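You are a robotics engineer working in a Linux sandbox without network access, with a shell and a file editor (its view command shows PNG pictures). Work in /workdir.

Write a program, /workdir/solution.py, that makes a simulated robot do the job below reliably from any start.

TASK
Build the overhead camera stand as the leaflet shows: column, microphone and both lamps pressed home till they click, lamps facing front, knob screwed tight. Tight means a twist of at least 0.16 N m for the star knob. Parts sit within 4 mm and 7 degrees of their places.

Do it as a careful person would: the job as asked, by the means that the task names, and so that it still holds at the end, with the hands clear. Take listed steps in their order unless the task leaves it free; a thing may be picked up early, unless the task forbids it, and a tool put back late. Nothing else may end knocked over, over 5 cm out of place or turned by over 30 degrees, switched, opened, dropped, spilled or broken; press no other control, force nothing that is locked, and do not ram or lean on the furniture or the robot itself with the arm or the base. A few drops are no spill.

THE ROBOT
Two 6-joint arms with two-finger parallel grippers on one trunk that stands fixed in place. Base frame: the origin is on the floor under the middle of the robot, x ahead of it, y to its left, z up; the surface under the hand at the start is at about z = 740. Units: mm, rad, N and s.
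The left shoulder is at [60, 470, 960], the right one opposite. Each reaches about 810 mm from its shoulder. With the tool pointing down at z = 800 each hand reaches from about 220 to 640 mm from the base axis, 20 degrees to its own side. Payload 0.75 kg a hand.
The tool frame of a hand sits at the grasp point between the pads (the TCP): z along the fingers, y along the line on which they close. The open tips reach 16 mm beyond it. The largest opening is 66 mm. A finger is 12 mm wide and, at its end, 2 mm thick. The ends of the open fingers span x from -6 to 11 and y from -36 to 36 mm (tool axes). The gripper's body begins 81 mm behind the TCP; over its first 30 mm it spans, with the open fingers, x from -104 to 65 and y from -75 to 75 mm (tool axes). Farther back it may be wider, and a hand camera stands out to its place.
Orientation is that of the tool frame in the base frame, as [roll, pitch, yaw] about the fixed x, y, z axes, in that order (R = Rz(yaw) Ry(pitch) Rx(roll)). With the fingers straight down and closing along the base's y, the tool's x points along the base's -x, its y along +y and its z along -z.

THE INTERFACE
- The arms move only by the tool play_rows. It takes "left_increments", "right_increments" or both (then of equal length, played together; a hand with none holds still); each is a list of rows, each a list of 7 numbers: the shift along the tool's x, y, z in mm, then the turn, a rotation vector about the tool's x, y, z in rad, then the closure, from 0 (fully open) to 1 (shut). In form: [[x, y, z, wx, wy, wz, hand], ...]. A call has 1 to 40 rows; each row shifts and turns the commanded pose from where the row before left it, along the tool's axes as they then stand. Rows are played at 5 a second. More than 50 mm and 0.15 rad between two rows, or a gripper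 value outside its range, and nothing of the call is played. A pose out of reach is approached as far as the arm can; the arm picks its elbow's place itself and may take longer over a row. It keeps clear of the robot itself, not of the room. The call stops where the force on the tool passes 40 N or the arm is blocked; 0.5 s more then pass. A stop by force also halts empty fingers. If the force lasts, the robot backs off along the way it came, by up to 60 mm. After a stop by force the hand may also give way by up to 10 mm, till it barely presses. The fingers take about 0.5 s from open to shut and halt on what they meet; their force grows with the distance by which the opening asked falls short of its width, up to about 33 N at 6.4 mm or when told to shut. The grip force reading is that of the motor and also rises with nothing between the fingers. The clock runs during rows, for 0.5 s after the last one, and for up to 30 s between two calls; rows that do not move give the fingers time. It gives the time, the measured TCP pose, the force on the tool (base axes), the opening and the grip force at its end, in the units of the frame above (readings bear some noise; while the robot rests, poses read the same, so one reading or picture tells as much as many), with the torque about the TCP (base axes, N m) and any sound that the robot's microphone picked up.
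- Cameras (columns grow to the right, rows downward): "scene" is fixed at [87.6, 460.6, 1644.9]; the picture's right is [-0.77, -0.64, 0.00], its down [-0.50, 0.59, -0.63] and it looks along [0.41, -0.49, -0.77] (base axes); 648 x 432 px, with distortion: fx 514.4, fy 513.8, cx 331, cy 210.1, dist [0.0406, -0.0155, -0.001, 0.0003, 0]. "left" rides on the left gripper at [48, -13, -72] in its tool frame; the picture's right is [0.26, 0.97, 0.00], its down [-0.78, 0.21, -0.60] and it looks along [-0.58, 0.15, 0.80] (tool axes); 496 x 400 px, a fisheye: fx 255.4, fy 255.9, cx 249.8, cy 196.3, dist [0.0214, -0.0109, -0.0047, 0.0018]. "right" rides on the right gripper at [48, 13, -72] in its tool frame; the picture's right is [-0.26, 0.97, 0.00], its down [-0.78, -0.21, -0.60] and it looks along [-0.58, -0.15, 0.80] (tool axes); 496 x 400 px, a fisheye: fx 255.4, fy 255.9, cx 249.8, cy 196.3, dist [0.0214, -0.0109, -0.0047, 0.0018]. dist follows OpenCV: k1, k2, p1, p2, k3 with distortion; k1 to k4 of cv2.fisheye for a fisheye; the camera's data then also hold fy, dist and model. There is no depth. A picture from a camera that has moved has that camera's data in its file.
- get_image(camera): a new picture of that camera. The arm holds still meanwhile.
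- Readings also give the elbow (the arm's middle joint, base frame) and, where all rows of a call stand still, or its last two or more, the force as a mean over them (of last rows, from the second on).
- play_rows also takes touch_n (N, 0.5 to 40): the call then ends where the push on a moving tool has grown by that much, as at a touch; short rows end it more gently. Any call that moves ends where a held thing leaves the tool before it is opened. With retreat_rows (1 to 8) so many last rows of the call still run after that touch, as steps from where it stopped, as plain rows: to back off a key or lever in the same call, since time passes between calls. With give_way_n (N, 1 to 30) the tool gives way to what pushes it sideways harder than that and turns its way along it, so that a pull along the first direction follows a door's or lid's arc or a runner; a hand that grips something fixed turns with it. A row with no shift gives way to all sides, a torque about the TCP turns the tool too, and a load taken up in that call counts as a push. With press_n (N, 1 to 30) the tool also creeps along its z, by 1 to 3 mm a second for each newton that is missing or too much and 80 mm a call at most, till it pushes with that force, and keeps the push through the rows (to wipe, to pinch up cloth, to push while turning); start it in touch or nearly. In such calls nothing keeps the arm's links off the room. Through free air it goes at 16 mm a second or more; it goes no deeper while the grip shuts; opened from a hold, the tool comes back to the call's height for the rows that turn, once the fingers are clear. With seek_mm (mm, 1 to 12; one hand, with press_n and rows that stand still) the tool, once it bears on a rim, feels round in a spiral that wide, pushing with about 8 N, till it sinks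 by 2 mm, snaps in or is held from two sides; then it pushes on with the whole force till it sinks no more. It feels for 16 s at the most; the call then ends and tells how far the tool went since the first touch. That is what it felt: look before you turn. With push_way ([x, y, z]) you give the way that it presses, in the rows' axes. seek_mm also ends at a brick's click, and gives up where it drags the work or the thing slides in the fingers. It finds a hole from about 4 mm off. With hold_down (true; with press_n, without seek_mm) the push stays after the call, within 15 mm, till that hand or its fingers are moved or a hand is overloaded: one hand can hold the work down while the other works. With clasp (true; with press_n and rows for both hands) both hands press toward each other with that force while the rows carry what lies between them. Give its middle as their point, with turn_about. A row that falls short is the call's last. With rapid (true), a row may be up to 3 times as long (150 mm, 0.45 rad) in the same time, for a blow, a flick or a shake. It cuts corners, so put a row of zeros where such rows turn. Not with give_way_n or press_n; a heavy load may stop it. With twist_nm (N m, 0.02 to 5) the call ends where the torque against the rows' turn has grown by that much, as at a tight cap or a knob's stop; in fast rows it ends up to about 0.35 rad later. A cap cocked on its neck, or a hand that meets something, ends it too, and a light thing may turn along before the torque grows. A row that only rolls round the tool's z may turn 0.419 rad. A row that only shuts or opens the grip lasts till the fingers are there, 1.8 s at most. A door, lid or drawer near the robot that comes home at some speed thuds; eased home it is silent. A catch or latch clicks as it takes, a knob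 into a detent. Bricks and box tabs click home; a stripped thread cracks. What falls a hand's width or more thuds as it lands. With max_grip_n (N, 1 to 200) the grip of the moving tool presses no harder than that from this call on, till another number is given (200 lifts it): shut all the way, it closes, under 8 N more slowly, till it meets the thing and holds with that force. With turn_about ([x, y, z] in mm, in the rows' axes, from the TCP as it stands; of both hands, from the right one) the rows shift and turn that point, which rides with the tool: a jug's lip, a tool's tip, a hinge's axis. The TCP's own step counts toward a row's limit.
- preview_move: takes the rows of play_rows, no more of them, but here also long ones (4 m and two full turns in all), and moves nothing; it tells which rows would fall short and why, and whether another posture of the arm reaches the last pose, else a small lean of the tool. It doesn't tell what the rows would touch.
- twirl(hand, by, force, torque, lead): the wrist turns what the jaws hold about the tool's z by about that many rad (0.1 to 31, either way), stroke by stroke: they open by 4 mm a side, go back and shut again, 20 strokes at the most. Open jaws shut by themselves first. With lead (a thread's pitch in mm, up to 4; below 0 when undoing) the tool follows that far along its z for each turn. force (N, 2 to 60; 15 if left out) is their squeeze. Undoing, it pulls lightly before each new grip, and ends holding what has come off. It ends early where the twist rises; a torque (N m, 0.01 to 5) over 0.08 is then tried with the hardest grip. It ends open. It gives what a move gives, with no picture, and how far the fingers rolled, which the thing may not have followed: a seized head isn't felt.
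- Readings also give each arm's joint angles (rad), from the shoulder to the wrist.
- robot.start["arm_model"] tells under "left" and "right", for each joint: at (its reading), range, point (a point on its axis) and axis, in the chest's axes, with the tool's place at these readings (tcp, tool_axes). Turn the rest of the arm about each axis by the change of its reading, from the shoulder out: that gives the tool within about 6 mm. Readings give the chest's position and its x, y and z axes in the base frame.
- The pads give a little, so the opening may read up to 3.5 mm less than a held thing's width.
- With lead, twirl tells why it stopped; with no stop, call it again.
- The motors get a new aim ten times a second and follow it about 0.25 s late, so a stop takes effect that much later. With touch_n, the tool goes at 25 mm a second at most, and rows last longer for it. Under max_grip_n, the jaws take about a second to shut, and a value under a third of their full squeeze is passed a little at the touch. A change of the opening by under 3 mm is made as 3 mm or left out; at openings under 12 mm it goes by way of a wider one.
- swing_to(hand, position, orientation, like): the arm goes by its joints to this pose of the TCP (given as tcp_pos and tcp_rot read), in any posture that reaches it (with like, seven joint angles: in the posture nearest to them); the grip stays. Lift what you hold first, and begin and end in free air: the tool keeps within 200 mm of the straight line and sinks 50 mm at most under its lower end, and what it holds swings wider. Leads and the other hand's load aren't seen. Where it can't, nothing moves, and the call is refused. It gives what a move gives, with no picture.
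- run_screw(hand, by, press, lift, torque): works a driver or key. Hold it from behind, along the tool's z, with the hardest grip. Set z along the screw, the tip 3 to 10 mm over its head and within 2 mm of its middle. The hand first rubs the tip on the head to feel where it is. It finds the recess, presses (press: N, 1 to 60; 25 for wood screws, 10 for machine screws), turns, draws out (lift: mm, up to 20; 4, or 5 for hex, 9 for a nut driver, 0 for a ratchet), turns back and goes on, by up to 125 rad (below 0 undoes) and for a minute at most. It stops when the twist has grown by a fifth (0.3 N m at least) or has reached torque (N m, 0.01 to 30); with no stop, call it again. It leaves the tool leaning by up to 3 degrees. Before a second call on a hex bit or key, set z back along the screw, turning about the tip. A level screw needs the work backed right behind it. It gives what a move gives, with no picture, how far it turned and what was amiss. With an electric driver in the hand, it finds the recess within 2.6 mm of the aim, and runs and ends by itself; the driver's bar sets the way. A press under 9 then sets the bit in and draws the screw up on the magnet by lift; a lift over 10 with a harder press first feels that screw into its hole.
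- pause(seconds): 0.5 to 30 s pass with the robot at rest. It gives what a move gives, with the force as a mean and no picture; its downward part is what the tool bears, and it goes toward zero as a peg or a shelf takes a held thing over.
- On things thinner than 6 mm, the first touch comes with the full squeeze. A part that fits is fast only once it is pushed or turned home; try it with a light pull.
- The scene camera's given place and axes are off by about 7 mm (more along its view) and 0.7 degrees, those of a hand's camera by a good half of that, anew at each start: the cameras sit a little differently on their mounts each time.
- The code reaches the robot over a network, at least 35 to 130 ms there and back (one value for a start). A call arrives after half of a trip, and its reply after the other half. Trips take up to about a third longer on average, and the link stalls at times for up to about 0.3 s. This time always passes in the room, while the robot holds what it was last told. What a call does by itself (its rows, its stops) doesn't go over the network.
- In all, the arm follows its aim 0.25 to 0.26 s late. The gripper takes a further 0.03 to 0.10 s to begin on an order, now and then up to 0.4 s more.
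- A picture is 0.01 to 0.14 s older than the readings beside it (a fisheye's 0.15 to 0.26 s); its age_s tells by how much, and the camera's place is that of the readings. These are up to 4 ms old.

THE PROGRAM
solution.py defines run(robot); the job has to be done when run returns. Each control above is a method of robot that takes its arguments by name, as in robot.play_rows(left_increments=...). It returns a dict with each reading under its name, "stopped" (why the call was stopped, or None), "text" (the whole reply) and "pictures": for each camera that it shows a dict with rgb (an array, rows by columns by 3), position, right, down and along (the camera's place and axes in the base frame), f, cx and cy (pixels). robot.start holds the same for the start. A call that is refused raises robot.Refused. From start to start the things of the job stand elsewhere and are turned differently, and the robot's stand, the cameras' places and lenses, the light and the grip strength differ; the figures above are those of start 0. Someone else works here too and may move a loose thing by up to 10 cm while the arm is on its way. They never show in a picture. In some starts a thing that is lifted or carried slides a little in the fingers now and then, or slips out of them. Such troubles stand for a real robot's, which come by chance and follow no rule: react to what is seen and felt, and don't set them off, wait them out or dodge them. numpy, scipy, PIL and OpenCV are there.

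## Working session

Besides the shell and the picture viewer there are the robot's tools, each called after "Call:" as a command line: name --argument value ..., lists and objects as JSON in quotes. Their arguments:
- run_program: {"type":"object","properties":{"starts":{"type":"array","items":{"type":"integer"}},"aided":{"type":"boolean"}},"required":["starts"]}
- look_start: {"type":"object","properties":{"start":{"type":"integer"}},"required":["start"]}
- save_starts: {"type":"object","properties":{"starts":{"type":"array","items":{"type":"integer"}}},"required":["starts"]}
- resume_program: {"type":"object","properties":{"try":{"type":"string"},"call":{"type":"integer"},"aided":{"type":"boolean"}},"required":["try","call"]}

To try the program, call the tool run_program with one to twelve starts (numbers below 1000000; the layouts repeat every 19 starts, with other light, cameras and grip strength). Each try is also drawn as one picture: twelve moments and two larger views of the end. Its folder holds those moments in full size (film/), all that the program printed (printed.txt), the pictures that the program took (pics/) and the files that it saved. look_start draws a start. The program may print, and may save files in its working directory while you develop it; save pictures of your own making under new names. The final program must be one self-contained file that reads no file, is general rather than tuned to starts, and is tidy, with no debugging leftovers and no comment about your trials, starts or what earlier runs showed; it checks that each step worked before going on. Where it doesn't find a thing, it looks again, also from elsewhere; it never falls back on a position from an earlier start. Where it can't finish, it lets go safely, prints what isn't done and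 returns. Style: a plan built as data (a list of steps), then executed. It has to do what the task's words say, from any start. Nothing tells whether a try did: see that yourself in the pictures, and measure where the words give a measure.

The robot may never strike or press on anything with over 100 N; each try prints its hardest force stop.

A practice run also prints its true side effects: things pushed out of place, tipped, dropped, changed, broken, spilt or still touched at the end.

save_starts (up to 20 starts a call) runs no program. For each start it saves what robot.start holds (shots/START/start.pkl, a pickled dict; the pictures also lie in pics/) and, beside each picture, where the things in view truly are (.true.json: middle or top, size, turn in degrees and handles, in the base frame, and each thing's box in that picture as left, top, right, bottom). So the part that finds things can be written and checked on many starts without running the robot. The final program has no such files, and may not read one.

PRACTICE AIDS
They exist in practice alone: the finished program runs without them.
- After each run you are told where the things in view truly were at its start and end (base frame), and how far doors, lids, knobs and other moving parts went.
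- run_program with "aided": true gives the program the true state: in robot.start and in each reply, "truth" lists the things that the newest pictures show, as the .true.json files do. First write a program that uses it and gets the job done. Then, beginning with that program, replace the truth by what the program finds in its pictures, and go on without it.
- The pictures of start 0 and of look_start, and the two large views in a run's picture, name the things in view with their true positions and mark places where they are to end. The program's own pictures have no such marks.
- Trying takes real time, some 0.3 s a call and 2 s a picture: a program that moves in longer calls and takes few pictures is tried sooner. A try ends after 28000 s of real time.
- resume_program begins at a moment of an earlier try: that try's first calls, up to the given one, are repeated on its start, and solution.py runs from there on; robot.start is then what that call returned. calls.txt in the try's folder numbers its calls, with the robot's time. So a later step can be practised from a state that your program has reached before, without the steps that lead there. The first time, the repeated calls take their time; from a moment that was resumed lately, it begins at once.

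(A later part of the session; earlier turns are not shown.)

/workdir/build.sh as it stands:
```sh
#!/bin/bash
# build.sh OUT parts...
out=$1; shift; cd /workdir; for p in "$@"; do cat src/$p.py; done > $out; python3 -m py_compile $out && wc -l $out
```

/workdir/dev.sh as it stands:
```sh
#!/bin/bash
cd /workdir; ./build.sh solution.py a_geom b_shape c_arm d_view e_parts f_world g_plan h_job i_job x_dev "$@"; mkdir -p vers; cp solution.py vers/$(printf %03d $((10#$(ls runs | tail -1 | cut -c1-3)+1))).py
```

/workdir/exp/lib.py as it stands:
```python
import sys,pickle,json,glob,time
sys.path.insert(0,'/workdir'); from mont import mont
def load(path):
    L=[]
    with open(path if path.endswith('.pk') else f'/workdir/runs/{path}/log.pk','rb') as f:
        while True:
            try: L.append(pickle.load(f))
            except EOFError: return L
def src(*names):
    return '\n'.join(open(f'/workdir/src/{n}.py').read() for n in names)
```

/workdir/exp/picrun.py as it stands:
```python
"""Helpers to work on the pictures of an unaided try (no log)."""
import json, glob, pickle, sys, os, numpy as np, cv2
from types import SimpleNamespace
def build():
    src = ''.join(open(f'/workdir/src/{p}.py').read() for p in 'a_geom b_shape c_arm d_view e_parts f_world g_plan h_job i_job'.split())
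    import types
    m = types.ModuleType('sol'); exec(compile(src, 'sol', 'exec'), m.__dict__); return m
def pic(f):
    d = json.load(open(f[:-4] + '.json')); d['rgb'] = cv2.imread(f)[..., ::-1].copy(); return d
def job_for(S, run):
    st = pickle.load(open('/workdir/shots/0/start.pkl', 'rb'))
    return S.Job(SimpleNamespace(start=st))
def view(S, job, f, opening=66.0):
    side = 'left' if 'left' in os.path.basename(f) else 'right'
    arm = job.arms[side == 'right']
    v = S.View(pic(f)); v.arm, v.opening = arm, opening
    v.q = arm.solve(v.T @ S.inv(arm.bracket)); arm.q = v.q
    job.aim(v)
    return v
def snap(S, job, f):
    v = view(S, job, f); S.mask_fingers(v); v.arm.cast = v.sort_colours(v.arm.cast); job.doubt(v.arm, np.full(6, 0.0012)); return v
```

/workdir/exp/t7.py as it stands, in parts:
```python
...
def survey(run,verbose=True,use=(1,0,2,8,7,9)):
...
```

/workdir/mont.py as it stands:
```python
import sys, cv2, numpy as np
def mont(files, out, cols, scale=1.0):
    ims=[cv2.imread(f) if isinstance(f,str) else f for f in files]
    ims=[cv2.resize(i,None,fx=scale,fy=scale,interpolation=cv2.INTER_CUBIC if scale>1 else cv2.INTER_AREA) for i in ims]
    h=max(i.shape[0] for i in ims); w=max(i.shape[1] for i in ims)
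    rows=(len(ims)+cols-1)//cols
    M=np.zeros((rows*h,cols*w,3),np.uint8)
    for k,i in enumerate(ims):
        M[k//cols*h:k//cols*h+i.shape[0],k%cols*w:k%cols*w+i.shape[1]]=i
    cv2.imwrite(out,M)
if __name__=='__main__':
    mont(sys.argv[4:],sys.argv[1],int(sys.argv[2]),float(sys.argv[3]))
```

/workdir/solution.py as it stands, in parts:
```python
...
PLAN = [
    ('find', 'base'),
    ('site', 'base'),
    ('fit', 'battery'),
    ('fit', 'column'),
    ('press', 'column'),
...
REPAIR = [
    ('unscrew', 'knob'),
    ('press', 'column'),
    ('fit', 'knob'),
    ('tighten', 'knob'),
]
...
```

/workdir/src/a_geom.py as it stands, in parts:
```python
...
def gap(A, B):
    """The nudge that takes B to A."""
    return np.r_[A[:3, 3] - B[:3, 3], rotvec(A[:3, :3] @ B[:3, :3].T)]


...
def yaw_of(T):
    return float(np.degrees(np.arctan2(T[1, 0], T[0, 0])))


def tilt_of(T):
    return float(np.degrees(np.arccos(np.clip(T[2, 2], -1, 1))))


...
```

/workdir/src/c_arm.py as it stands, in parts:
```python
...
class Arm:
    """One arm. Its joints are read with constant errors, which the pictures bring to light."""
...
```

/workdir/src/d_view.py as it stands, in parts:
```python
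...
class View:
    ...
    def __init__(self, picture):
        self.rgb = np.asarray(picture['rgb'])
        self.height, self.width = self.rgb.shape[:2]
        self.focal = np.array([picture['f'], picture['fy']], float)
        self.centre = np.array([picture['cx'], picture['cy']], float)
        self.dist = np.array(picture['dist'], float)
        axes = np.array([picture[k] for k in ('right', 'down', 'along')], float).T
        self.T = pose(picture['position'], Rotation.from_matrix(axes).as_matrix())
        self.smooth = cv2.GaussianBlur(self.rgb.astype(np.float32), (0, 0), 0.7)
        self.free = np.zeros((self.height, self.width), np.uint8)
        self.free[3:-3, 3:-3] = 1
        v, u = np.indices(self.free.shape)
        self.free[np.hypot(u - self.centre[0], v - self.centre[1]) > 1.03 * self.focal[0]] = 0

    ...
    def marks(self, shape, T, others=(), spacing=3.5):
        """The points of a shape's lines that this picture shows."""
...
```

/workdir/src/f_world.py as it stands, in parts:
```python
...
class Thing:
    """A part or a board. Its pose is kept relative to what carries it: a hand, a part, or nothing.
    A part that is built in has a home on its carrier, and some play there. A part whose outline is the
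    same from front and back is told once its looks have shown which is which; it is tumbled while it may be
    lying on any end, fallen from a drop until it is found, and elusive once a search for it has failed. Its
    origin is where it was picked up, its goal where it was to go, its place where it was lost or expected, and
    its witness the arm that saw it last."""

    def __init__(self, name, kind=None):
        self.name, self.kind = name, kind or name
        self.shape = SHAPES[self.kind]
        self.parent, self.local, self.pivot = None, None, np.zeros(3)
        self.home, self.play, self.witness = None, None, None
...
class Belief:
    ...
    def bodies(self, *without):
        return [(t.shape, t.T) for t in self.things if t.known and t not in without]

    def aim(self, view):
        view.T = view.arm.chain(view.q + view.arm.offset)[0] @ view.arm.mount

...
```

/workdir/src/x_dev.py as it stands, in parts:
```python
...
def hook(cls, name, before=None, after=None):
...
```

View /workdir/tmp/o.png

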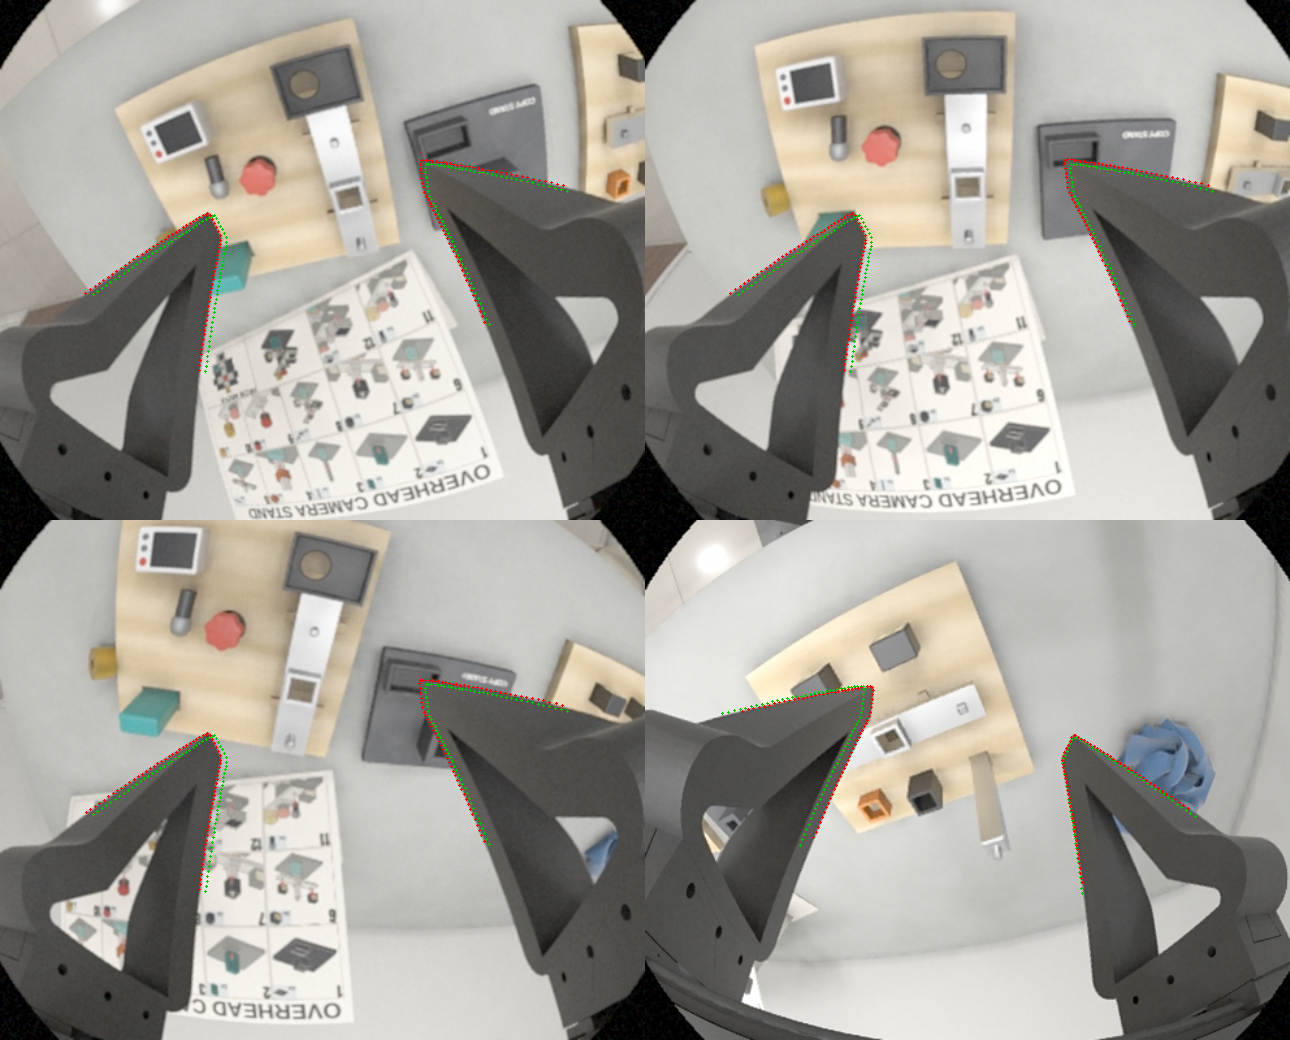

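```bash
cd /workdir/exp; cat > psurvey.py <<'E'
"""Replay the survey of an unaided try on its pictures: psurvey.py RUNDIR [extra pictures]"""
from picrun import *
import re
np.set_printoptions(precision=1,suppress=True,linewidth=200)
class Out(Exception): pass
def files(run):
    fs=[f for f in glob.glob(f'/workdir/runs/{run}/pics/*.png') if not os.path.basename(f).startswith('000') and 'scene' not in f]
    return sorted(fs,key=lambda f:int(os.path.basename(f).split('_')[0]))
def overlay(job,v,bodies,scale=1):
    im=(255*(v.rgb[...,::-1]/255.)**.7).astype(np.uint8); job.aim(v)
    for i,(s,T) in enumerate(bodies):
        for u in v.marks(s,T,bodies[:i]+bodies[i+1:],4).uv: cv2.circle(im,tuple(np.rint(u).astype(int)),1,(0,0,255),0)
    return im
def replay(S,run,verbose=True):
    job=job_for(S,None); fs=files(run); job.left=fs; job.shots=[]
    def picture(arm):
        f=next(f for f in fs if arm.side in os.path.basename(f)); fs.remove(f); v=view(S,job,f); v.name=os.path.basename(f)[:-4]; job.shots.append(v); return v
    S.Arm.picture=picture; S.Arm.grip=lambda *a,**k:None
    job.travel=job.go=lambda *a:None
    job.viewpoint=lambda p,d,arms,**k:(arms[0],arms[0].T)
    def search(p): raise Out(p.name)
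    job.search=search
    if verbose:
        see=job.see
        def loud(v,t,*a,**k):
            fit=see(v,t,*a,**k)
            if fit and sys._getframe(1).f_code.co_name!='weigh': print('  ',v.name,t.name,'e%.2f a%.2f sh%.2f su%.1f d%.0f'%(fit.edges,fit.agree,fit.share,fit.surprise,fit.doubt),fit.good,t.middle,'%.0f'%S.yaw_of(t.T),1000*v.arm.offset)
            return fit
        job.see=loud
    try: job.survey()
    except Out as e: print('search for',e)
    return job
if __name__=='__main__':
    S=build(); job=replay(S,sys.argv[1])
    for t in job.things: print(t.name,t.known and (t.middle,round(S.yaw_of(t.T)),round(S.tilt_of(t.T))))
    for a in job.arms: print(a.side,1000*a.offset,S.gap(a.mount,a.bracket)*[1,1,1,57,57,57])
    vs=[v for v in job.shots if hasattr(v,'paints')]
    ims=[overlay(job,v,job.bodies()) for v in vs]; ims+=[0*ims[0]]*(-len(ims)%3)
    cv2.imwrite('/workdir/tmp/o.png',np.vstack([np.hstack(ims[i:i+3]) for i in range(0,len(ims),3)]))
E
time python3 psurvey.py 042_start137
```

```text
   014_right right board e0.84 a0.68 sh0.69 su1.0 d8 True [ 467.  -319.9  749. ] -90 [ -3.8  -0.1   0.6  15.6 -17.2   0.9]
   016_right right board e0.85 a0.74 sh0.88 su0.7 d7 True [ 464.7 -319.9  749. ] -90 [ -4.7  -6.8   8.5  19.9 -17.2  -6.2]
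   019_right right board e0.83 a0.72 sh0.52 su0.9 d2 True [ 464.5 -321.   749. ] -90 [ -3.4  -8.7  12.3  17.4 -18.1  -1.7]
   021_right right board e0.88 a0.78 sh0.78 su0.9 d2 True [ 465.1 -320.8  749. ] -90 [ -2.6  -6.8   8.4  16.4 -17.3  -0.5]
   029_left left board e0.82 a0.75 sh0.84 su0.6 d9 True [478.8 171.7 749. ] -83 [  1.   20.9   8.   23.1 -15.4 -10.3]
   032_left left board e0.86 a0.72 sh0.44 su1.8 d5 True [477.2 177.8 749. ] -82 [ -7.7  17.4   0.9  33.2   7.1 -44.4]
   032_left base e0.76 a0.98 sh0.38 su1.8 d26 True [510.2 -80.  765.9] -83 [ -4.1  -5.3  19.1  45.   22.4 -30.4]
   034_left left board e0.74 a0.76 sh0.70 su1.4 d3 True [470.6 188.4 749.1] -83 [ -6.1   1.    4.3  49.5  33.7 -29.4]
   037_left left board e0.87 a0.73 sh0.57 su1.5 d3 True [470.8 189.1 749.1] -83 [ -9.5   0.6  -0.9  53.9  40.  -31.1]
   037_left right board e0.81 a0.75 sh0.36 su0.9 d2 True [ 463.4 -318.4  749. ] -90 [-10.3  -0.1  -0.4  53.1  40.2 -30.8]
   037_left base e0.73 a0.94 sh0.88 su1.2 d1 True [507.2 -77.2 765.9] -82 [ -9.9  -1.2   0.5  53.8  40.8 -31.5]
left board (array([471.1, 189.9, 749.1]), -83, 0)
right board (array([ 464. , -317.8,  748.9]), -90, 0)
base (array([507.6, -76.8, 765.9]), -82, 0)
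boom (array([ 469.7, -237.2,  779.7]), -90, 0)
lamp bar (array([476.3, 190.6, 779.1]), -83, 0)
camera (array([ 389.8, -378.1,  766.5]), -90, 0)
column (array([547. , 269.9, 824.4]), -83, 0)
left lamp (array([391.1, 225.4, 776. ]), -83, 0)
right lamp (array([402.3, 136.1, 776. ]), -83, 0)
battery (array([ 550.7, -387.1,  780.8]), -90, 0)
knob (array([ 460.2, -317.5,  771.5]), -89, 0)
counterweight (array([ 516.1, -461. ,  757.8]), -13, 41)
short spacer (array([564.2, 130.7, 769.2]), -83, 0)
long spacer (array([555.9, 200.3, 777.9]), -83, 0)
microphone (array([ 449.6, -361.8,  767.6]), 82, 84)
left [-12.5   0.3  -0.1  61.5  42.5 -37.1] [ 1.4 -1.5 -5.3  0.1  0.3  0.2]
right [  3.5  -5.7   5.   17.  -12.3  -2.4] [-0.8  1.4  0.3 -0.2 -0.6  0.2]
real	0m8.302s
user	0m11.232s
sys	0m0.112s
```

View /workdir/tmp/o.png

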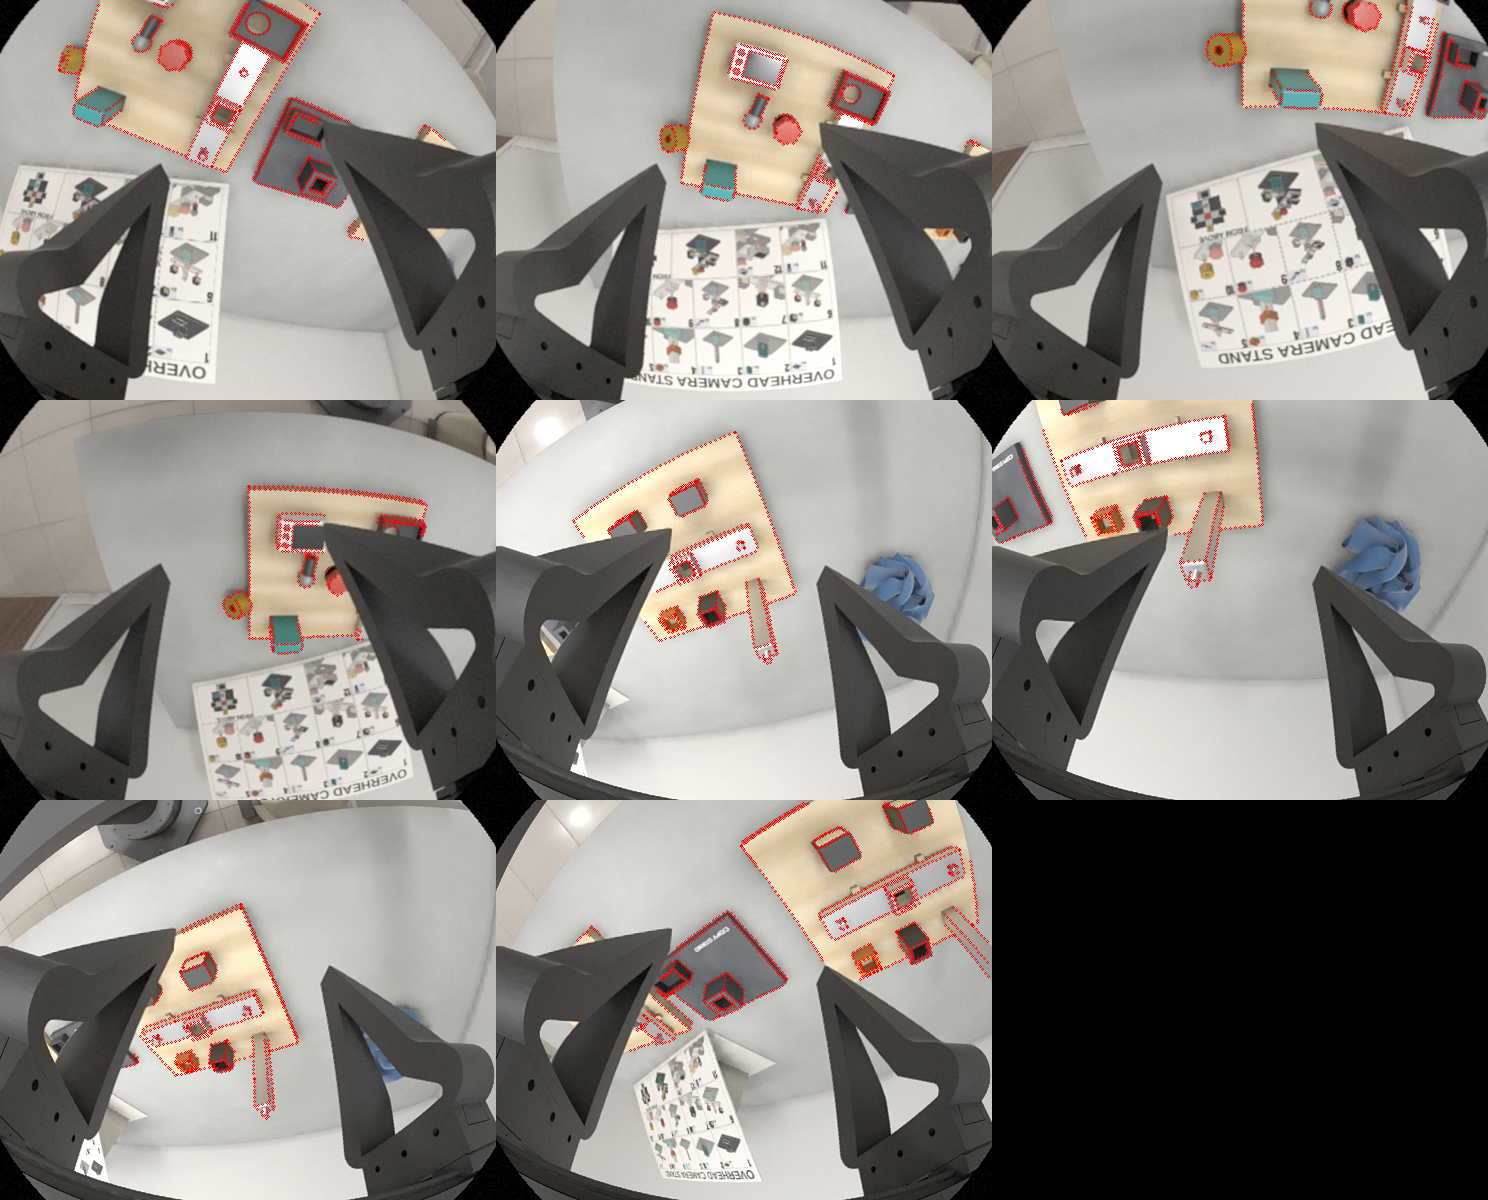

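```bash
cd /workdir/exp; cat > g2.py <<'E'
import psurvey
from psurvey import *
f0=psurvey.files
psurvey.files=lambda run:[f for f in f0(run) if '/014_' not in f]
S=build(); job=replay(S,'042_start137')
for t in job.things: print(t.name,t.known and (t.middle,round(S.yaw_of(t.T)),round(S.tilt_of(t.T))))
for a in job.arms: print(a.side,1000*a.offset,S.gap(a.mount,a.bracket)*[1,1,1,57,57,57])
for f in f0('042_start137')[:30]:
    d=json.load(open(f[:-4]+'.json')); p,a=np.array(d['position']),np.array(d['along']); print(os.path.basename(f)[:-4],p,p+a*(758-p[2])/a[2])
E
python3 g2.py
```

```text
   016_right right board e0.85 a0.74 sh0.88 su1.3 d8 True [ 470.2 -327.8  749. ] -91 [-12.8   0.4  -2.4  11.5 -14.   14.3]
   019_right right board e0.83 a0.72 sh0.52 su0.5 d6 True [ 470.5 -326.8  749. ] -91 [-14.4   1.1  -1.7  13.6 -16.6   5.4]
   021_right right board e0.88 a0.77 sh0.79 su0.6 d3 True [ 469.5 -326.9  749. ] -91 [-14.3  -1.2   0.6  13.6 -17.3   3.1]
   024_right right board e0.85 a0.65 sh0.58 su2.3 d4 True [ 465.8 -326.2  749. ] -91 [-17.7  -7.6   9.4  17.9 -12.3  -2.5]
   029_left left board e0.81 a0.76 sh0.84 su0.6 d9 True [473.  172.3 749. ] -85 [-8.9 14.4  6.4 33.6 -1.   1.9]
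   032_left left board e0.89 a0.72 sh0.44 su1.7 d5 True [471.4 177.5 749. ] -83 [-20.6   9.4   3.4  42.5  17.9 -41.2]
   032_left base e0.80 a0.97 sh0.39 su1.4 d26 True [508.5 -80.3 766. ] -82 [-11.2  -0.6   8.5  50.5  30.5 -33.9]
   034_left left board e0.76 a0.76 sh0.70 su1.1 d3 True [470.4 187.4 749. ] -83 [-12.    3.4  -0.7  53.1  37.7 -32.5]
   037_left left board e0.88 a0.73 sh0.57 su0.9 d3 True [470.1 188.3 749. ] -83 [-12.9   0.9  -0.4  55.4  40.2 -32.4]
   037_left right board e0.86 a0.73 sh0.36 su0.6 d2 True [ 462.9 -317.9  749. ] -90 [-12.2   0.3   0.   55.   39.4 -32.6]
   037_left base e0.73 a0.95 sh0.88 su0.9 d1 True [506.7 -77.9 765.9] -82 [-12.   -0.5   0.4  55.2  40.1 -32.9]
left board (array([470.8, 189.5, 749.1]), -83, 0)
right board (array([ 463.2, -317.1,  748.9]), -90, 0)
base (array([506.9, -77.2, 765.9]), -82, 0)
boom (array([ 468.5, -237.3,  780.1]), -90, 0)
lamp bar (array([476. , 190.2, 779. ]), -83, 1)
camera (array([ 388.6, -377.8,  766.4]), -90, 0)
column (array([546.7, 269.5, 824.4]), -83, 0)
left lamp (array([390.8, 225.2, 775.9]), -83, 0)
right lamp (array([401.9, 135.8, 775.9]), -83, 0)
battery (array([ 549.4, -387. ,  780.5]), -90, 0)
knob (array([ 459.1, -317.4,  771.4]), -90, 0)
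counterweight (array([ 515.6, -460.8,  756.1]), -15, 42)
short spacer (array([563.8, 130.2, 769.2]), -83, 0)
long spacer (array([555.6, 199.9, 777.9]), -83, 0)
microphone (array([ 448.5, -361.7,  767.6]), 82, 84)
left [-13.6   0.5  -0.2  61.6  42.7 -37.1] [ 1.4 -1.6 -5.2  0.1  0.2  0.2]
right [ 2.4 -5.2  5.5 20.3 -8.4 -5.1] [-0.6  1.8  0.4  0.  -0.7  0.3]
006_right [ 349.  -232.8 1073.9] [ 578.1 -291.9  758. ]
009_right [ 362.8 -245.8 1074.5] [ 599.4 -246.8  758. ]
011_right [ 378.5 -256.8 1074.6] [ 609.5 -199.   758. ]
014_right [ 397.8 -268.  1074.3] [ 608.  -155.4  758. ]
016_right [ 351.3 -413.6 1083.1] [ 582.9 -350.4  758. ]
019_right [ 443.1 -465.2 1046.9] [ 738.1 -452.4  758. ]
021_right [ 267.6 -451.3 1063.4] [ 490.3 -452.7  758. ]
024_right [ 344.4 -224.5 1047.1] [594.8 -68.1 758. ]
028_left [ 342.   284.4 1071.9] [569.  223.2 758. ]
029_left [ 342.   284.4 1072. ] [569.1 223.1 758. ]
032_left [ 429.6  304.  1033.7] [722.8 283.1 758. ]
034_left [ 252.8  322.4 1051.5] [469.3 247.4 758. ]
037_left [ 322.    88.7 1026.8] [561.7 -83.8 758. ]
041_right [ 440.6 -379.  1037.8] [ 730.4 -365.   758. ]
044_right [ 460.3 -171.5  980.7] [ 646.9 -659.2  758. ]
047_right [ 525.  -360.5  993.4] [ 650.3 -481.   758. ]
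050_right [ 559.8 -538.2  932.5] [ 599. -150.  758.]
053_right [ 521.1 -423.5  996.1] [ 667.1 -327.8  758. ]
056_right [ 497.  -261.1  941.7] [ 643.5 -654.6  758. ]
058_right [ 522.2 -340.4  967.6] [ 646.  -528.8  758. ]
061_right [ 585.3 -427.2  984.1] [ 550.8 -496.4  758. ]
064_right [ 482.6 -371.3 1035.4] [ 765.6 -358.4  758. ]
066_right [ 257.6 -395.3  977. ] [ 729.7 -344.9  758. ]
069_right [ 483.  -504.3 1037.4] [ 753.6 -614.4  758. ]
071_right [ 510.8 -399.   998. ] [ 684.1 -421.6  758. ]
074_right [ 484.6 -253.   910.5] [ 722.1 -805.2  758. ]
076_right [ 409.6 -295.  1044.9] [ 567.4 -425.6  758. ]
080_right [ 460.8 -523.9  973.4] [501.8  -4.7 758. ]
082_right [ 431.7 -352.4  950.8] [ 513.6 -234.2  758. ]
085_right [ 458.7 -287.8  952.7] [ 480.9 -231.7  758. ]
```

```bash
cd /workdir; cat src/x_dev.py; cat exp/replay.py | head -60; cat nt.sh
```

```text
# ---------------------------------------------------------------- development only
import pickle, time, traceback, os, sys
np.set_printoptions(precision=1, suppress=True, linewidth=200)
ROBOT, JOB, DRAW = None, None, True


class Logged:
    def __init__(self, robot):
        self.robot, self.start, self.Refused, self.n, self.last = robot, robot.start, robot.Refused, 0, robot.start
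        self.f = open('log.pk', 'wb')
        pickle.dump(('start', None, robot.start), self.f)

    def __getattr__(self, name):
        if name.startswith('__'):

        def call(**k):
            o = getattr(self.robot, name)(**k)
            self.n += 1
            self.last = dict(self.last, **o)
            pickle.dump((name, k, o), self.f)
            self.f.flush()
            extra = [l[:230] for l in o['text'].split('\n') if not l.startswith(('clock', 'left', 'right_', 'right j', 'chest', 'taken', 'truth', 'stops so'))]
            if extra:
                note('   <', name, *extra)
            return o
        return call


def note(*a):
    head = f"[{ROBOT.n} {ROBOT.last.get('clock', 0):.0f}s]" if ROBOT else ''
    with open('notes.txt', 'a') as f:
        print(head, *[np.round(b, 2) if isinstance(b, (float, np.floating)) else b for b in a], file=f)


def six(T):
    return f'{T[:3, 3]} t{tilt_of(T):.1f} y{yaw_of(T):.1f}'


def overlay(v, bodies, zoom=1.5):
    im = (255 * (v.rgb[..., ::-1] / 255.) ** .7).astype(np.uint8)
    im = cv2.resize(im, None, fx=zoom, fy=zoom, interpolation=cv2.INTER_CUBIC)
    for i, (s, T) in enumerate(bodies):
        for u in v.marks(s, T, v.in_line(s, T, bodies[:i] + bodies[i + 1:]), 6).uv:
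            cv2.circle(im, tuple(np.rint((u + .5) * zoom * 4 - 2).astype(int)), 2, (0, 255, 0), -1, cv2.LINE_AA, 2)
    return cv2.rotate(im, cv2.ROTATE_180)


def hook(cls, name, before=None, after=None):
    old = getattr(cls, name)

    def new(self, *a, **k):
        if before:
            before(self, *a, **k)
        r = old(self, *a, **k)
        if after:
            after(self, r, *a, **k)
        return r
    setattr(cls, name, new)


def dump_state(job, start):
    def ref(x):
        if isinstance(x, Arm): return ('@arm', x.side)
        if isinstance(x, Thing): return ('@thing', x.name)
        if type(x) is list: return [ref(y) for y in x]
        return x
    skip = ('robot', 'shape', 'slot', 'things', 'arms', 'parts', 'boards', 'base')
    plain = lambda o: {k: ref(v) for k, v in vars(o).items() if k not in skip}
    start = {k: v for k, v in start.items() if k not in ('text', 'truth')}
    start['text'] = ''
    start['pictures'] = {k: dict(v, rgb=np.zeros((8, 8, 3), np.uint8)) for k, v in start['pictures'].items()}
    return dict(start=start, job=plain(job), arms=[plain(a) for a in job.arms], things=[plain(t) for t in job.things])


def load_state(robot):
    import base64, zlib
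    st = pickle.loads(zlib.decompress(base64.b64decode(STATE)))
    job = Job(SimpleNamespace(start=st['start']))
    def deref(x):
        if type(x) is tuple and x and isinstance(x[0], str) and x[0] == '@arm': return next(a for a in job.arms if a.side == x[1])
        if type(x) is tuple and x and isinstance(x[0], str) and x[0] == '@thing': return next(t for t in job.things if t.name == x[1])
        if type(x) is list: return [deref(y) for y in x]
        return x
    for o, d in [(job, st['job']), *zip(job.arms, st['arms']), *zip(job.things, st['things'])]:
        vars(o).update({k: deref(v) for k, v in d.items()})
    for o in [job, *job.arms]:
        o.robot = robot
    robot.first = st['start']
    return job


TRUE = {'base': 'camera stand base', 'battery': 'battery pack', 'boom': 'camera boom', 'camera': 'small camera', 'column': 'square column', 'lamp': 'little lamp', 'knob': 'star knob'}
CUR = [None]


def truth_of(t):
    return min([x for x in ROBOT.last.get('truth') or [] if x['name'] == TRUE.get(t.kind, t.kind)], key=lambda x: norm(x['centre'] - t.middle), default=None)


def after_look(job, v, arm, *w):
    out = [f'stand {v.stand:.2f}' + ' BELIED' * bool(v.belied)] if v.stand else ['BELIED'] if v.belied else []
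    for t in dict.fromkeys([*w, *[arm.load] * bool(arm.load)]):
        f = v.fits.get(t)
        s = f'{t.name} ' + (f'{f.edges:.2f}*{f.agree:.2f} s{f.surprise:.0f}' if f else 'NONE')
        if t.name == CUR[0] and t.name in SEATS:
            c = job.parts[SEATS[t.name].carrier]
            rel = inv(SEATS[t.name].on(c)) @ t.T
            if norm(rel[:2, 3]) < 25:
                s += f' miss{rel[:3, 3]} t{tilt_of(rel):.1f} y{wrap(yaw_of(rel), 360 / (HABITS[t.kind][0] or 360)):.1f}'
                a, b = truth_of(t), truth_of(c)
                if a and b:
                    s += f" ERR{(t.middle - c.middle - np.array(a['centre']) + b['centre']) @ c.T[:3, :3]} tt{a['tilt']}/{b['tilt']}"
            if t is arm.load:
                s += f' h{carry(t.local, t.pivot)}'
        out.append(s)
    note('look', arm.side[0], '; '.join(out))
    if DRAW:
        cv2.imwrite(f'v{ROBOT.n:04d}.jpg', overlay(v, job.bodies()), [1, 88])


def show_move(job, m, part, *a, **k):
    P, S = m.lying @ m.hold.tool, getattr(m, 'seat', m.lying) @ m.hold.tool
    note('took', part.name, m.arm.side, f'cost {m.cost:.1f} w{m.hold.width} c{m.hold.centre} open{m.opening} lean {180 - tilt_of(P):.0f}/{180 - tilt_of(S):.0f} read w{m.arm.width}', six(m.lying))


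def after_follow(arm, r, path, free=True, **k):
    if not free or not r:
        T, f = arm.chain(path[-1])[0], sys._getframe(2)
        while f.f_code.co_name in ('glide', 'new'):
            f = f.f_back
        if f.f_code.co_name != 'shift' or not r:
            fit = FIT[0] if FIT[0] and FIT[0].part is arm.load else None
            note('  ', f.f_code.co_name, 'short', gap(T, arm.T)[:3], 'F', np.array(ROBOT.last.get(arm.side + '_mean force', ROBOT.last[arm.side + '_wrist_force'])), *(['miss', fit.miss] if fit else []))


def after_roll(arm, r, *a, **k):
    if k:
        knob = truth_of(JOB.parts['knob'])
        note('   roll', r, k['twist_nm'], f'q6 {arm.q[5]:.2f} w{arm.width}', arm.T[:3, 3], 'Tz', ROBOT.last[arm.side + '_ft_torque'][2], knob and (knob['centre'][2], knob['yaw']))


def before_attempt(job, action, *a):
    global JOB
    JOB = job
    name = action.__name__
    note('==', name, *[getattr(p, 'name', '') for p in a if isinstance(p, Thing)], f'cpu {time.process_time():.0f}')
    if name.startswith('do_'):
        CUR[0] = a[0].name
        job.step = name[3:], a[0].name
        pickle.dump(dump_state(job, ROBOT.first), open(f'state{ROBOT.n:04d}.pk', 'wb'))


def loud(job, action, *a):
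    before_attempt(job, action, *a)
    try:
        action(*a)
    except Exception as trouble:
        note('TROUBLE', trouble, '' if isinstance(trouble, Trouble) else traceback.format_exc())
        print('Trouble:', CUR[0], str(trouble)[:60])
        return False
    return True


FIT = [None]
Job.attempt = loud
hook(Bench, 'look', after=after_look)
hook(Bench, 'take', after=show_move)
hook(Arm, 'follow', after=after_follow)
hook(Arm, 'roll', after=after_roll)
hook(Fitting, 'run', before=lambda f, t: FIT.__setitem__(0, f))
hook(Belief, 'choose', after=lambda j, r, t, *a, **k: note('  choose', t.name, float(r), (six(t.T) if t.root is not j.base or t is j.base else f'at{SEATS[t.name].miss(t.parent, t)} t{tilt_of(t.local):.1f} y{yaw_of(t.local):.1f}') if r else ''))
hook(Bench, 'search', before=lambda j, p, *a: note('SEARCH', p.name))
hook(Bench, 'survey', after=lambda j, r: note('offsets', *[a.offset * 1000 for a in j.arms], *[gap(a.mount, a.bracket)[:3] for a in j.arms], 'leaflet', j.leaflet))
hook(Job, 'do_site', after=lambda j, r, b: note('base at', six(j.base.T), j.stand_cost(j.base.T[None])))
plain_run = run


def run(robot):
    global ROBOT
    ROBOT = Logged(robot)
    ROBOT.first = robot.start
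    try:
        if 'STATE' in globals():
            job = load_state(ROBOT)
            print('undone', job.execute((PLAN + REPAIR)[PLAN.index(job.step):][:STEPS]))
            job.clear_off()
        else:
            plain_run(ROBOT)
        note('END')
    except Exception as e:
        note(traceback.format_exc())
        print('CRASH', CUR[0], repr(e)[:150])
"""replay(run, n): run the program version of that run against its log up to call n; gives (module namespace, job)."""
import sys, os, gc; sys.path.insert(0,'/workdir/exp')
from lib import *
class Stop(BaseException): pass
class Fake:
    class Refused(Exception): pass
    def __init__(s,L,n): s.L,s.n,s.i,s.start=L,n,0,L[0][2]
    def __getattr__(s,name):
        if name.startswith('__'): raise AttributeError(name)
        def call(**k):
            if s.i>=s.n: raise Stop()
            s.i+=1
            assert s.L[s.i][0]==name,(s.i,name,s.L[s.i][0])
            return s.L[s.i][2]
        return call
def replay(run,n,L=None,ver=None,setup=None):
    L=L or load(run)
    code=open(f'/workdir/vers/{ver or run[:3]}.py').read().split('# ---------------------------------------------------------------- development only')[0]
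    ns={'__name__':'sol'}; exec(compile(code,'sol','exec'),ns)
    jobs=[]; old=ns['Job'].__init__
    def init(self,*a): old(self,*a); jobs.append(self)
    ns['Job'].__init__=init
    r=Fake(L,n)
    if setup: setup(ns,r)
    try: ns['run'](r)
    except Stop: pass
    return ns,jobs[0],L
#!/bin/bash
# nt.sh RUN FROM TO : compact notes between two patterns
sed -n "/$2/,/$3/p" /workdir/runs/$1/notes.txt | sed -E 's/base [0-9.*]+ sh[0-9.]+ s[0-9]+;? ?//; s/ sh[0-9.]+ s([0-9]+)/ s\1/g; s/\[ +/[/g; s/  +/ /g; s/ [0-9]+s\]/]/; s/ \(the readings are from.*//; s/hand(\[[^]]*\]).*/h\1/' | cut -c1-${4:-190}
```

```bash
cd /workdir; cat > src/y_short.py <<'E'


PLAN[1:] = []
REPAIR[:] = []


class Enough(BaseException):
    pass


def enough(job, *a):
    if ROBOT.n > 70:
        raise Enough


hook(Bench, 'look', before=enough)
dev_run = run


def run(robot):
    try:
        dev_run(robot)
    except Enough:
        print('cut short')
E
./dev.sh y_short; ls vers | tail -4
```

```text
2704 solution.py
035.py
043.py
final_031.py
final_040.py
```

Call:
run_program --starts '[137,131]' --aided true

```text
start 137: the program ran to its end; ended at 227 s after 72 calls; force stops 0; side effects: none; picture: runs/043_start137/film.png
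truly, at the start (base frame, mm): camera stand base middle [510.0, -80.0, 766.0], turned -83.0 degrees; battery pack middle [550.0, -390.0, 781.0], turned -90.0 degrees; short spacer middle [568.0, 126.0, 769.0], turned -83.0 degrees; lamp bar middle [481.0, 186.0, 779.0], turned -83.0 degrees; long spacer middle [560.0, 196.0, 778.0], turned -83.0 degrees; camera boom middle [471.0, -240.0, 781.0], turned -90.0 degrees; counterweight middle [514.0, -463.0, 760.0], turned 107.0 degrees; small camera middle [390.0, -380.0, 766.0], turned -90.0 degrees; square column middle [552.0, 265.0, 824.0], turned -83.0 degrees; little lamp middle [396.0, 222.0, 776.0], turned -83.0 degrees; little lamp middle [406.0, 132.0, 776.0], turned -83.0 degrees; star knob middle [460.0, -320.0, 771.0], turned -90.0 degrees; microphone middle [450.0, -364.0, 768.0], turned 173.0 degrees; boom parts board middle [465.0, -320.0, 753.0], turned -90.0 degrees; column parts board middle [476.0, 186.0, 753.0], turned -83.0 degrees
truly, at the end (base frame, mm): camera stand base middle [510.0, -80.0, 766.0], turned -83.0 degrees; battery pack middle [550.0, -390.0, 781.0], turned -90.0 degrees; short spacer middle [568.0, 126.0, 769.0], turned -83.0 degrees; lamp bar middle [481.0, 186.0, 779.0], turned -83.0 degrees; long spacer middle [560.0, 196.0, 778.0], turned -83.0 degrees; camera boom middle [471.0, -240.0, 781.0], turned -90.0 degrees; counterweight middle [514.0, -463.0, 760.0], turned 107.0 degrees; small camera middle [390.0, -380.0, 766.0], turned -90.0 degrees; square column middle [552.0, 265.0, 824.0], turned -83.0 degrees; little lamp middle [396.0, 222.0, 776.0], turned -83.0 degrees; little lamp middle [406.0, 132.0, 776.0], turned -83.0 degrees; star knob middle [460.0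, -320.0, 771.0], turned -90.0 degrees; microphone middle [450.0, -364.0, 768.0], turned 173.0 degrees; boom parts board middle [465.0, -320.0, 753.0], turned -90.0 degrees; blue drape middle [665.0, 513.0, 758.0], its own corners [[631.0, 526.0, 741.0], [566.0, 453.0, 759.0], [724.0, 501.0, 741.0], [685.0, 597.0, 741.0]], 28% lying open; leaflet middle [775.0, -346.0, 873.0], turned -71.0 degrees
cut short

start 131: the program ran to its end; ended at 196 s after 72 calls; force stops 0; side effects: none; picture: runs/043_start131/film.png
truly, at the start (base frame, mm): camera stand base middle [449.0, 20.0, 766.0], turned -81.0 degrees; battery pack middle [500.0, -290.0, 781.0], turned -90.0 degrees; short spacer middle [517.0, 247.0, 769.0], turned -85.0 degrees; lamp bar middle [431.0, 310.0, 779.0], turned -85.0 degrees; long spacer middle [511.0, 317.0, 778.0], turned -85.0 degrees; camera boom middle [421.0, -140.0, 781.0], turned -90.0 degrees; counterweight middle [500.0, -220.0, 770.0], turned -90.0 degrees; small camera middle [340.0, -280.0, 766.0], turned -90.0 degrees; square column middle [504.0, 387.0, 824.0], turned -85.0 degrees; little lamp middle [347.0, 347.0, 776.0], turned -85.0 degrees; little lamp middle [356.0, 258.0, 776.0], turned -85.0 degrees; star knob middle [429.0, -230.0, 771.0], turned 171.0 degrees; microphone middle [401.0, -285.0, 768.0], turned -27.0 degrees; boom parts board middle [415.0, -220.0, 753.0], turned -90.0 degrees; column parts board middle [426.0, 309.0, 753.0], turned -85.0 degrees; leaflet middle [737.0, -194.0, 873.0], turned -73.0 degrees
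truly, at the end (base frame, mm): camera stand base middle [449.0, 20.0, 766.0], turned -81.0 degrees; battery pack middle [500.0, -290.0, 781.0], turned -90.0 degrees; short spacer middle [517.0, 247.0, 769.0], turned -85.0 degrees; lamp bar middle [431.0, 310.0, 779.0], turned -85.0 degrees; long spacer middle [511.0, 317.0, 778.0], turned -85.0 degrees; camera boom middle [421.0, -140.0, 781.0], turned -90.0 degrees; counterweight middle [500.0, -220.0, 770.0], turned -90.0 degrees; small camera middle [340.0, -280.0, 766.0], turned -90.0 degrees; square column middle [504.0, 387.0, 824.0], turned -85.0 degrees; little lamp middle [347.0, 347.0, 776.0], turned -85.0 degrees; little lamp middle [356.0, 258.0, 776.0], turned -85.0 degrees; star knob middle [429.0, -230.0, 771.0], turned 171.0 degrees; microphone middle [401.0, -285.0, 768.0], turned -27.0 degrees; boom parts board middle [415.0, -220.0, 753.0], turned -90.0 degrees; column parts board middle [426.0, 309.0, 753.0], turned -85.0 degrees; blue drape middle [615.0, 613.0, 758.0], its own corners [[581.0, 626.0, 741.0], [516.0, 553.0, 759.0], [674.0, 601.0, 741.0], [635.0, 697.0, 741.0]], 28% lying open
Trouble: base too many indices for array: array is 0-dimensional, but 2 we
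cut short
```

```bash
cd /workdir; cp vers/final_040.py solution.py; for s in 137 131; do echo == $s; cut -c1-170 runs/043_start$s/notes.txt | head -50; done
```

```text
== 137
[0 0s] == do_find base cpu 0
[11 18s]   choose right board 0.61 [ 498.5 -306.8  740. ] t0.0 y14.4
[13 23s]   choose right board 0.72 [ 458.7 -315.9  740. ] t0.0 y15.1
[15 26s] look r 
[17 30s] look r 
[19 34s] look r 
[19 34s]   choose base 0.47 [502.9 -53.1 740. ] t0.0 y-70.2
[23 45s]   choose left board 0.61 [471.7 171.9 740. ] t0.0 y5.2
[25 49s] look l 
[27 53s] look l 
[29 58s] look l stand 0.73
[29 58s]   choose boom 0.0 
[29 58s]   choose lamp bar 0.73 [479.4 199.5 766. ] t0.4 y-82.0
[29 58s]   choose camera 0.44 [ 405.8 -384.2  757.5] t0.0 y-78.6
[29 58s]   choose column 0.49 [549.2 279.8 744. ] t0.4 y-82.2
[29 58s]   choose left lamp 0.75 [393.9 232.7 757.9] t0.1 y-82.0
[29 58s]   choose right lamp 0.74 [406.6 143.7 757.9] t0.1 y-82.0
[29 58s]   choose battery 0.0 
[29 58s]   choose knob 0.0 
[29 58s]   choose counterweight 0.0 
[29 58s]   choose short spacer 0.64 [568.2 141.2 758. ] t0.3 y-82.1
[29 58s]   choose long spacer 0.62 [559.1 210.7 757.7] t0.4 y-81.4
[29 58s]   choose microphone 0.0 
[29 58s]   choose boom 0.4 [ 488.5 -224.1  779.4] t179.7 y102.5
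[29 58s]   choose battery 0.0 
[29 58s]   choose knob 0.34 [ 469.2 -309.1  753.4] t0.4 y-78.0
[29 58s]   choose counterweight 0.0 
[29 58s]   choose microphone 0.0 
[29 58s] SEARCH battery
[32 81s] look r BELIED
[34 88s] look r 
[34 88s]   choose battery 0.37 [ 565.2 -389.5  748.7] t2.6 y105.5
[36 95s] look r 
[39 105s] look r 
[39 105s]   choose battery 0.47 [ 575.4 -386.   739.9] t7.1 y101.7
[39 105s] SEARCH counterweight
[41 112s] look r BELIED
[43 120s] look r 
[43 120s]   choose counterweight 0.0 
[45 127s] look r 
[45 127s]   choose counterweight 0.58 [ 565.7 -472.1  752.1] t39.0 y-1.5
[47 131s] look r 
[49 140s] look r 
[49 140s]   choose counterweight 0.41 [ 536.1 -476.8  744.5] t40.8 y4.7
[49 140s]   choose counterweight 0.0 
[51 145s] look r 
[51 145s]   choose counterweight 0.41 [ 545.  -423.3  757.1] t87.5 y-150.9
[53 151s] look r 
[55 160s] look r 
[55 160s]   choose counterweight 0.45 [ 546.8 -460.6  754.1] t41.2 y-11.6
== 131
[0 0s] == do_find base cpu 0
[6 8s]   choose right board 0.58 [ 422.7 -226.5  740. ] t0.0 y87.3
[8 12s] look r 
[10 16s] look r 
[12 20s] look r 
[12 20s]   choose base 0.55 [451.9  13.9 739.9] t0.0 y-81.9
[16 32s]   choose left board 0.76 [430.8 304.5 740. ] t0.0 y7.4
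[18 36s] look l 
[20 40s] look l 
[22 44s] look l stand 0.74
[22 44s]   choose boom 0.55 [ 450.1 -143.2  765.8] t0.8 y-90.6
[22 44s]   choose lamp bar 0.7 [431.8 307.3 765.9] t0.7 y-84.8
[22 44s]   choose camera 0.7 [ 338.3 -282.2  758.4] t0.3 y-90.7
[22 44s]   choose column 0.48 [504.9 384.4 744.7] t0.2 y-85.2
[22 44s]   choose left lamp 0.77 [348.1 344.7 757.5] t0.2 y-84.7
[22 44s]   choose right lamp 0.76 [356.6 255.  757.6] t0.5 y-84.9
[22 44s]   choose battery 0.6 [ 498.1 -293.1  743.8] t0.3 y-90.3
[22 44s]   choose knob 0.0 
[22 44s]   choose counterweight 0.68 [ 498.8 -223.7  758.1] t0.2 y-90.5
[22 44s]   choose short spacer 0.6 [518.4 244.6 758. ] t0.4 y-84.2
[22 44s]   choose long spacer 0.57 [512.  314.1 757.9] t0.5 y-83.9
[22 44s]   choose microphone 0.0 
[22 44s]   choose knob 0.72 [ 428.3 -233.2  756.9] t0.9 y-86.3
[22 44s]   choose microphone 0.0 
[22 44s] SEARCH microphone
[25 56s] look r 
[27 63s] look r 
[27 63s]   choose microphone 0.42 [ 419.2 -297.5  765.9] t83.6 y-115.4
[29 70s] look r stand 0.60
[31 74s] look r 
[31 74s]   choose microphone 0.37 [ 418.9 -297.5  765.4] t83.7 y-117.7
[31 74s]   choose microphone 0.0 
[33 82s] look r 
[33 82s]   choose microphone 0.0 
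[35 88s] look r 
[35 88s]   choose microphone 0.0 
[37 94s] look r stand 0.74
[37 94s]   choose microphone 0.44 [416.6 -19.1 754.6] t0.0 y-0.0
[39 99s] look r stand 0.72
[42 111s] look l stand 0.79
[42 111s]   choose microphone 0.36 [385.3  -3.1 767.4] t86.6 y-170.9
[42 111s]   choose microphone 0.0 
[44 118s] look l stand 0.71
[44 118s]   choose microphone 0.41 [404.2  27.7 765.7] t84.1 y-33.0
[46 122s] look l stand 0.80
[49 134s] look r stand 0.69
[49 134s]   choose microphone 0.0 
[49 134s]   choose microphone 0.0 
[51 142s] look r 
[51 142s]   choose microphone 0.0 
```

```bash
cd /workdir
grep -n -A28 TROUBLE runs/043_start131/notes.txt | cut -c1-170 | head -44; cd runs/043_start131; ls v00*.jpg | tr '\n' ' '; python3 /workdir/mont.py /workdir/tmp/o.png 2 0.9 v0025.jpg v0027.jpg v0029.jpg v0031.jpg
```

```text
63:[63 173s] TROUBLE too many indices for array: array is 0-dimensional, but 2 were indexed Traceback (most recent call last):
64-  File "solution.py", line 2644, in loud
65-    action(*a)
66-    ~~~~~~^^^^
67-  File "solution.py", line 2131, in do_find
68-    self.survey()
69-    ~~~~~~~~~~~^^
70-  File "solution.py", line 2542, in new
71-    r = old(self, *a, **k)
72-  File "solution.py", line 1874, in survey
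73-    self.search(part)
74-    ~~~~~~~~~~~^^^^^^
75-  File "solution.py", line 2542, in new
76-    r = old(self, *a, **k)
77-  File "solution.py", line 1889, in search
78-    if self.verify(part):
79-       ~~~~~~~~~~~^^^^^^
80-  File "solution.py", line 1901, in verify
81-    if self.find(part, views, place[:2], 25) < (0.34 if part.elusive or part is self.base else 0.46):
82-       ~~~~~~~~~^^^^^^^^^^^^^^^^^^^^^^^^^^^^
83-  File "solution.py", line 1412, in find
84-    guesses += self.guesses(thing, views, centre, radius, places, *way)
85-               ~~~~~~~~~~~~^^^^^^^^^^^^^^^^^^^^^^^^^^^^^^^^^^^^^^^^^^^^
86-  File "solution.py", line 1305, in guesses
87-    score += layer(paint, 7 * int(z / 7) + 3)[i:i + score.shape[0], j:j + score.shape[1]]
88-             ~~~~~~~~~~~~~~~~~~~~~~~~~~~~~~~~^^^^^^^^^^^^^^^^^^^^^^^^^^^^^^^^^^^^^^^^^^^^
89-IndexError: too many indices for array: array is 0-dimensional, but 2 were indexed
90-
91-[63 173s] == recover cpu 40
v0008.jpg v0010.jpg v0012.jpg v0018.jpg v0020.jpg v0022.jpg v0025.jpg v0027.jpg v0029.jpg v0031.jpg v0033.jpg v0035.jpg v0037.jpg v0039.jpg v0042.jpg v0044.jpg v0046.jpg v0049.jpg v0051.jpg v0053.jpg v0055.jpg v0057.jpg v0059.jpg v0061.jpg v0063.jpg v0071.jpg 
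```

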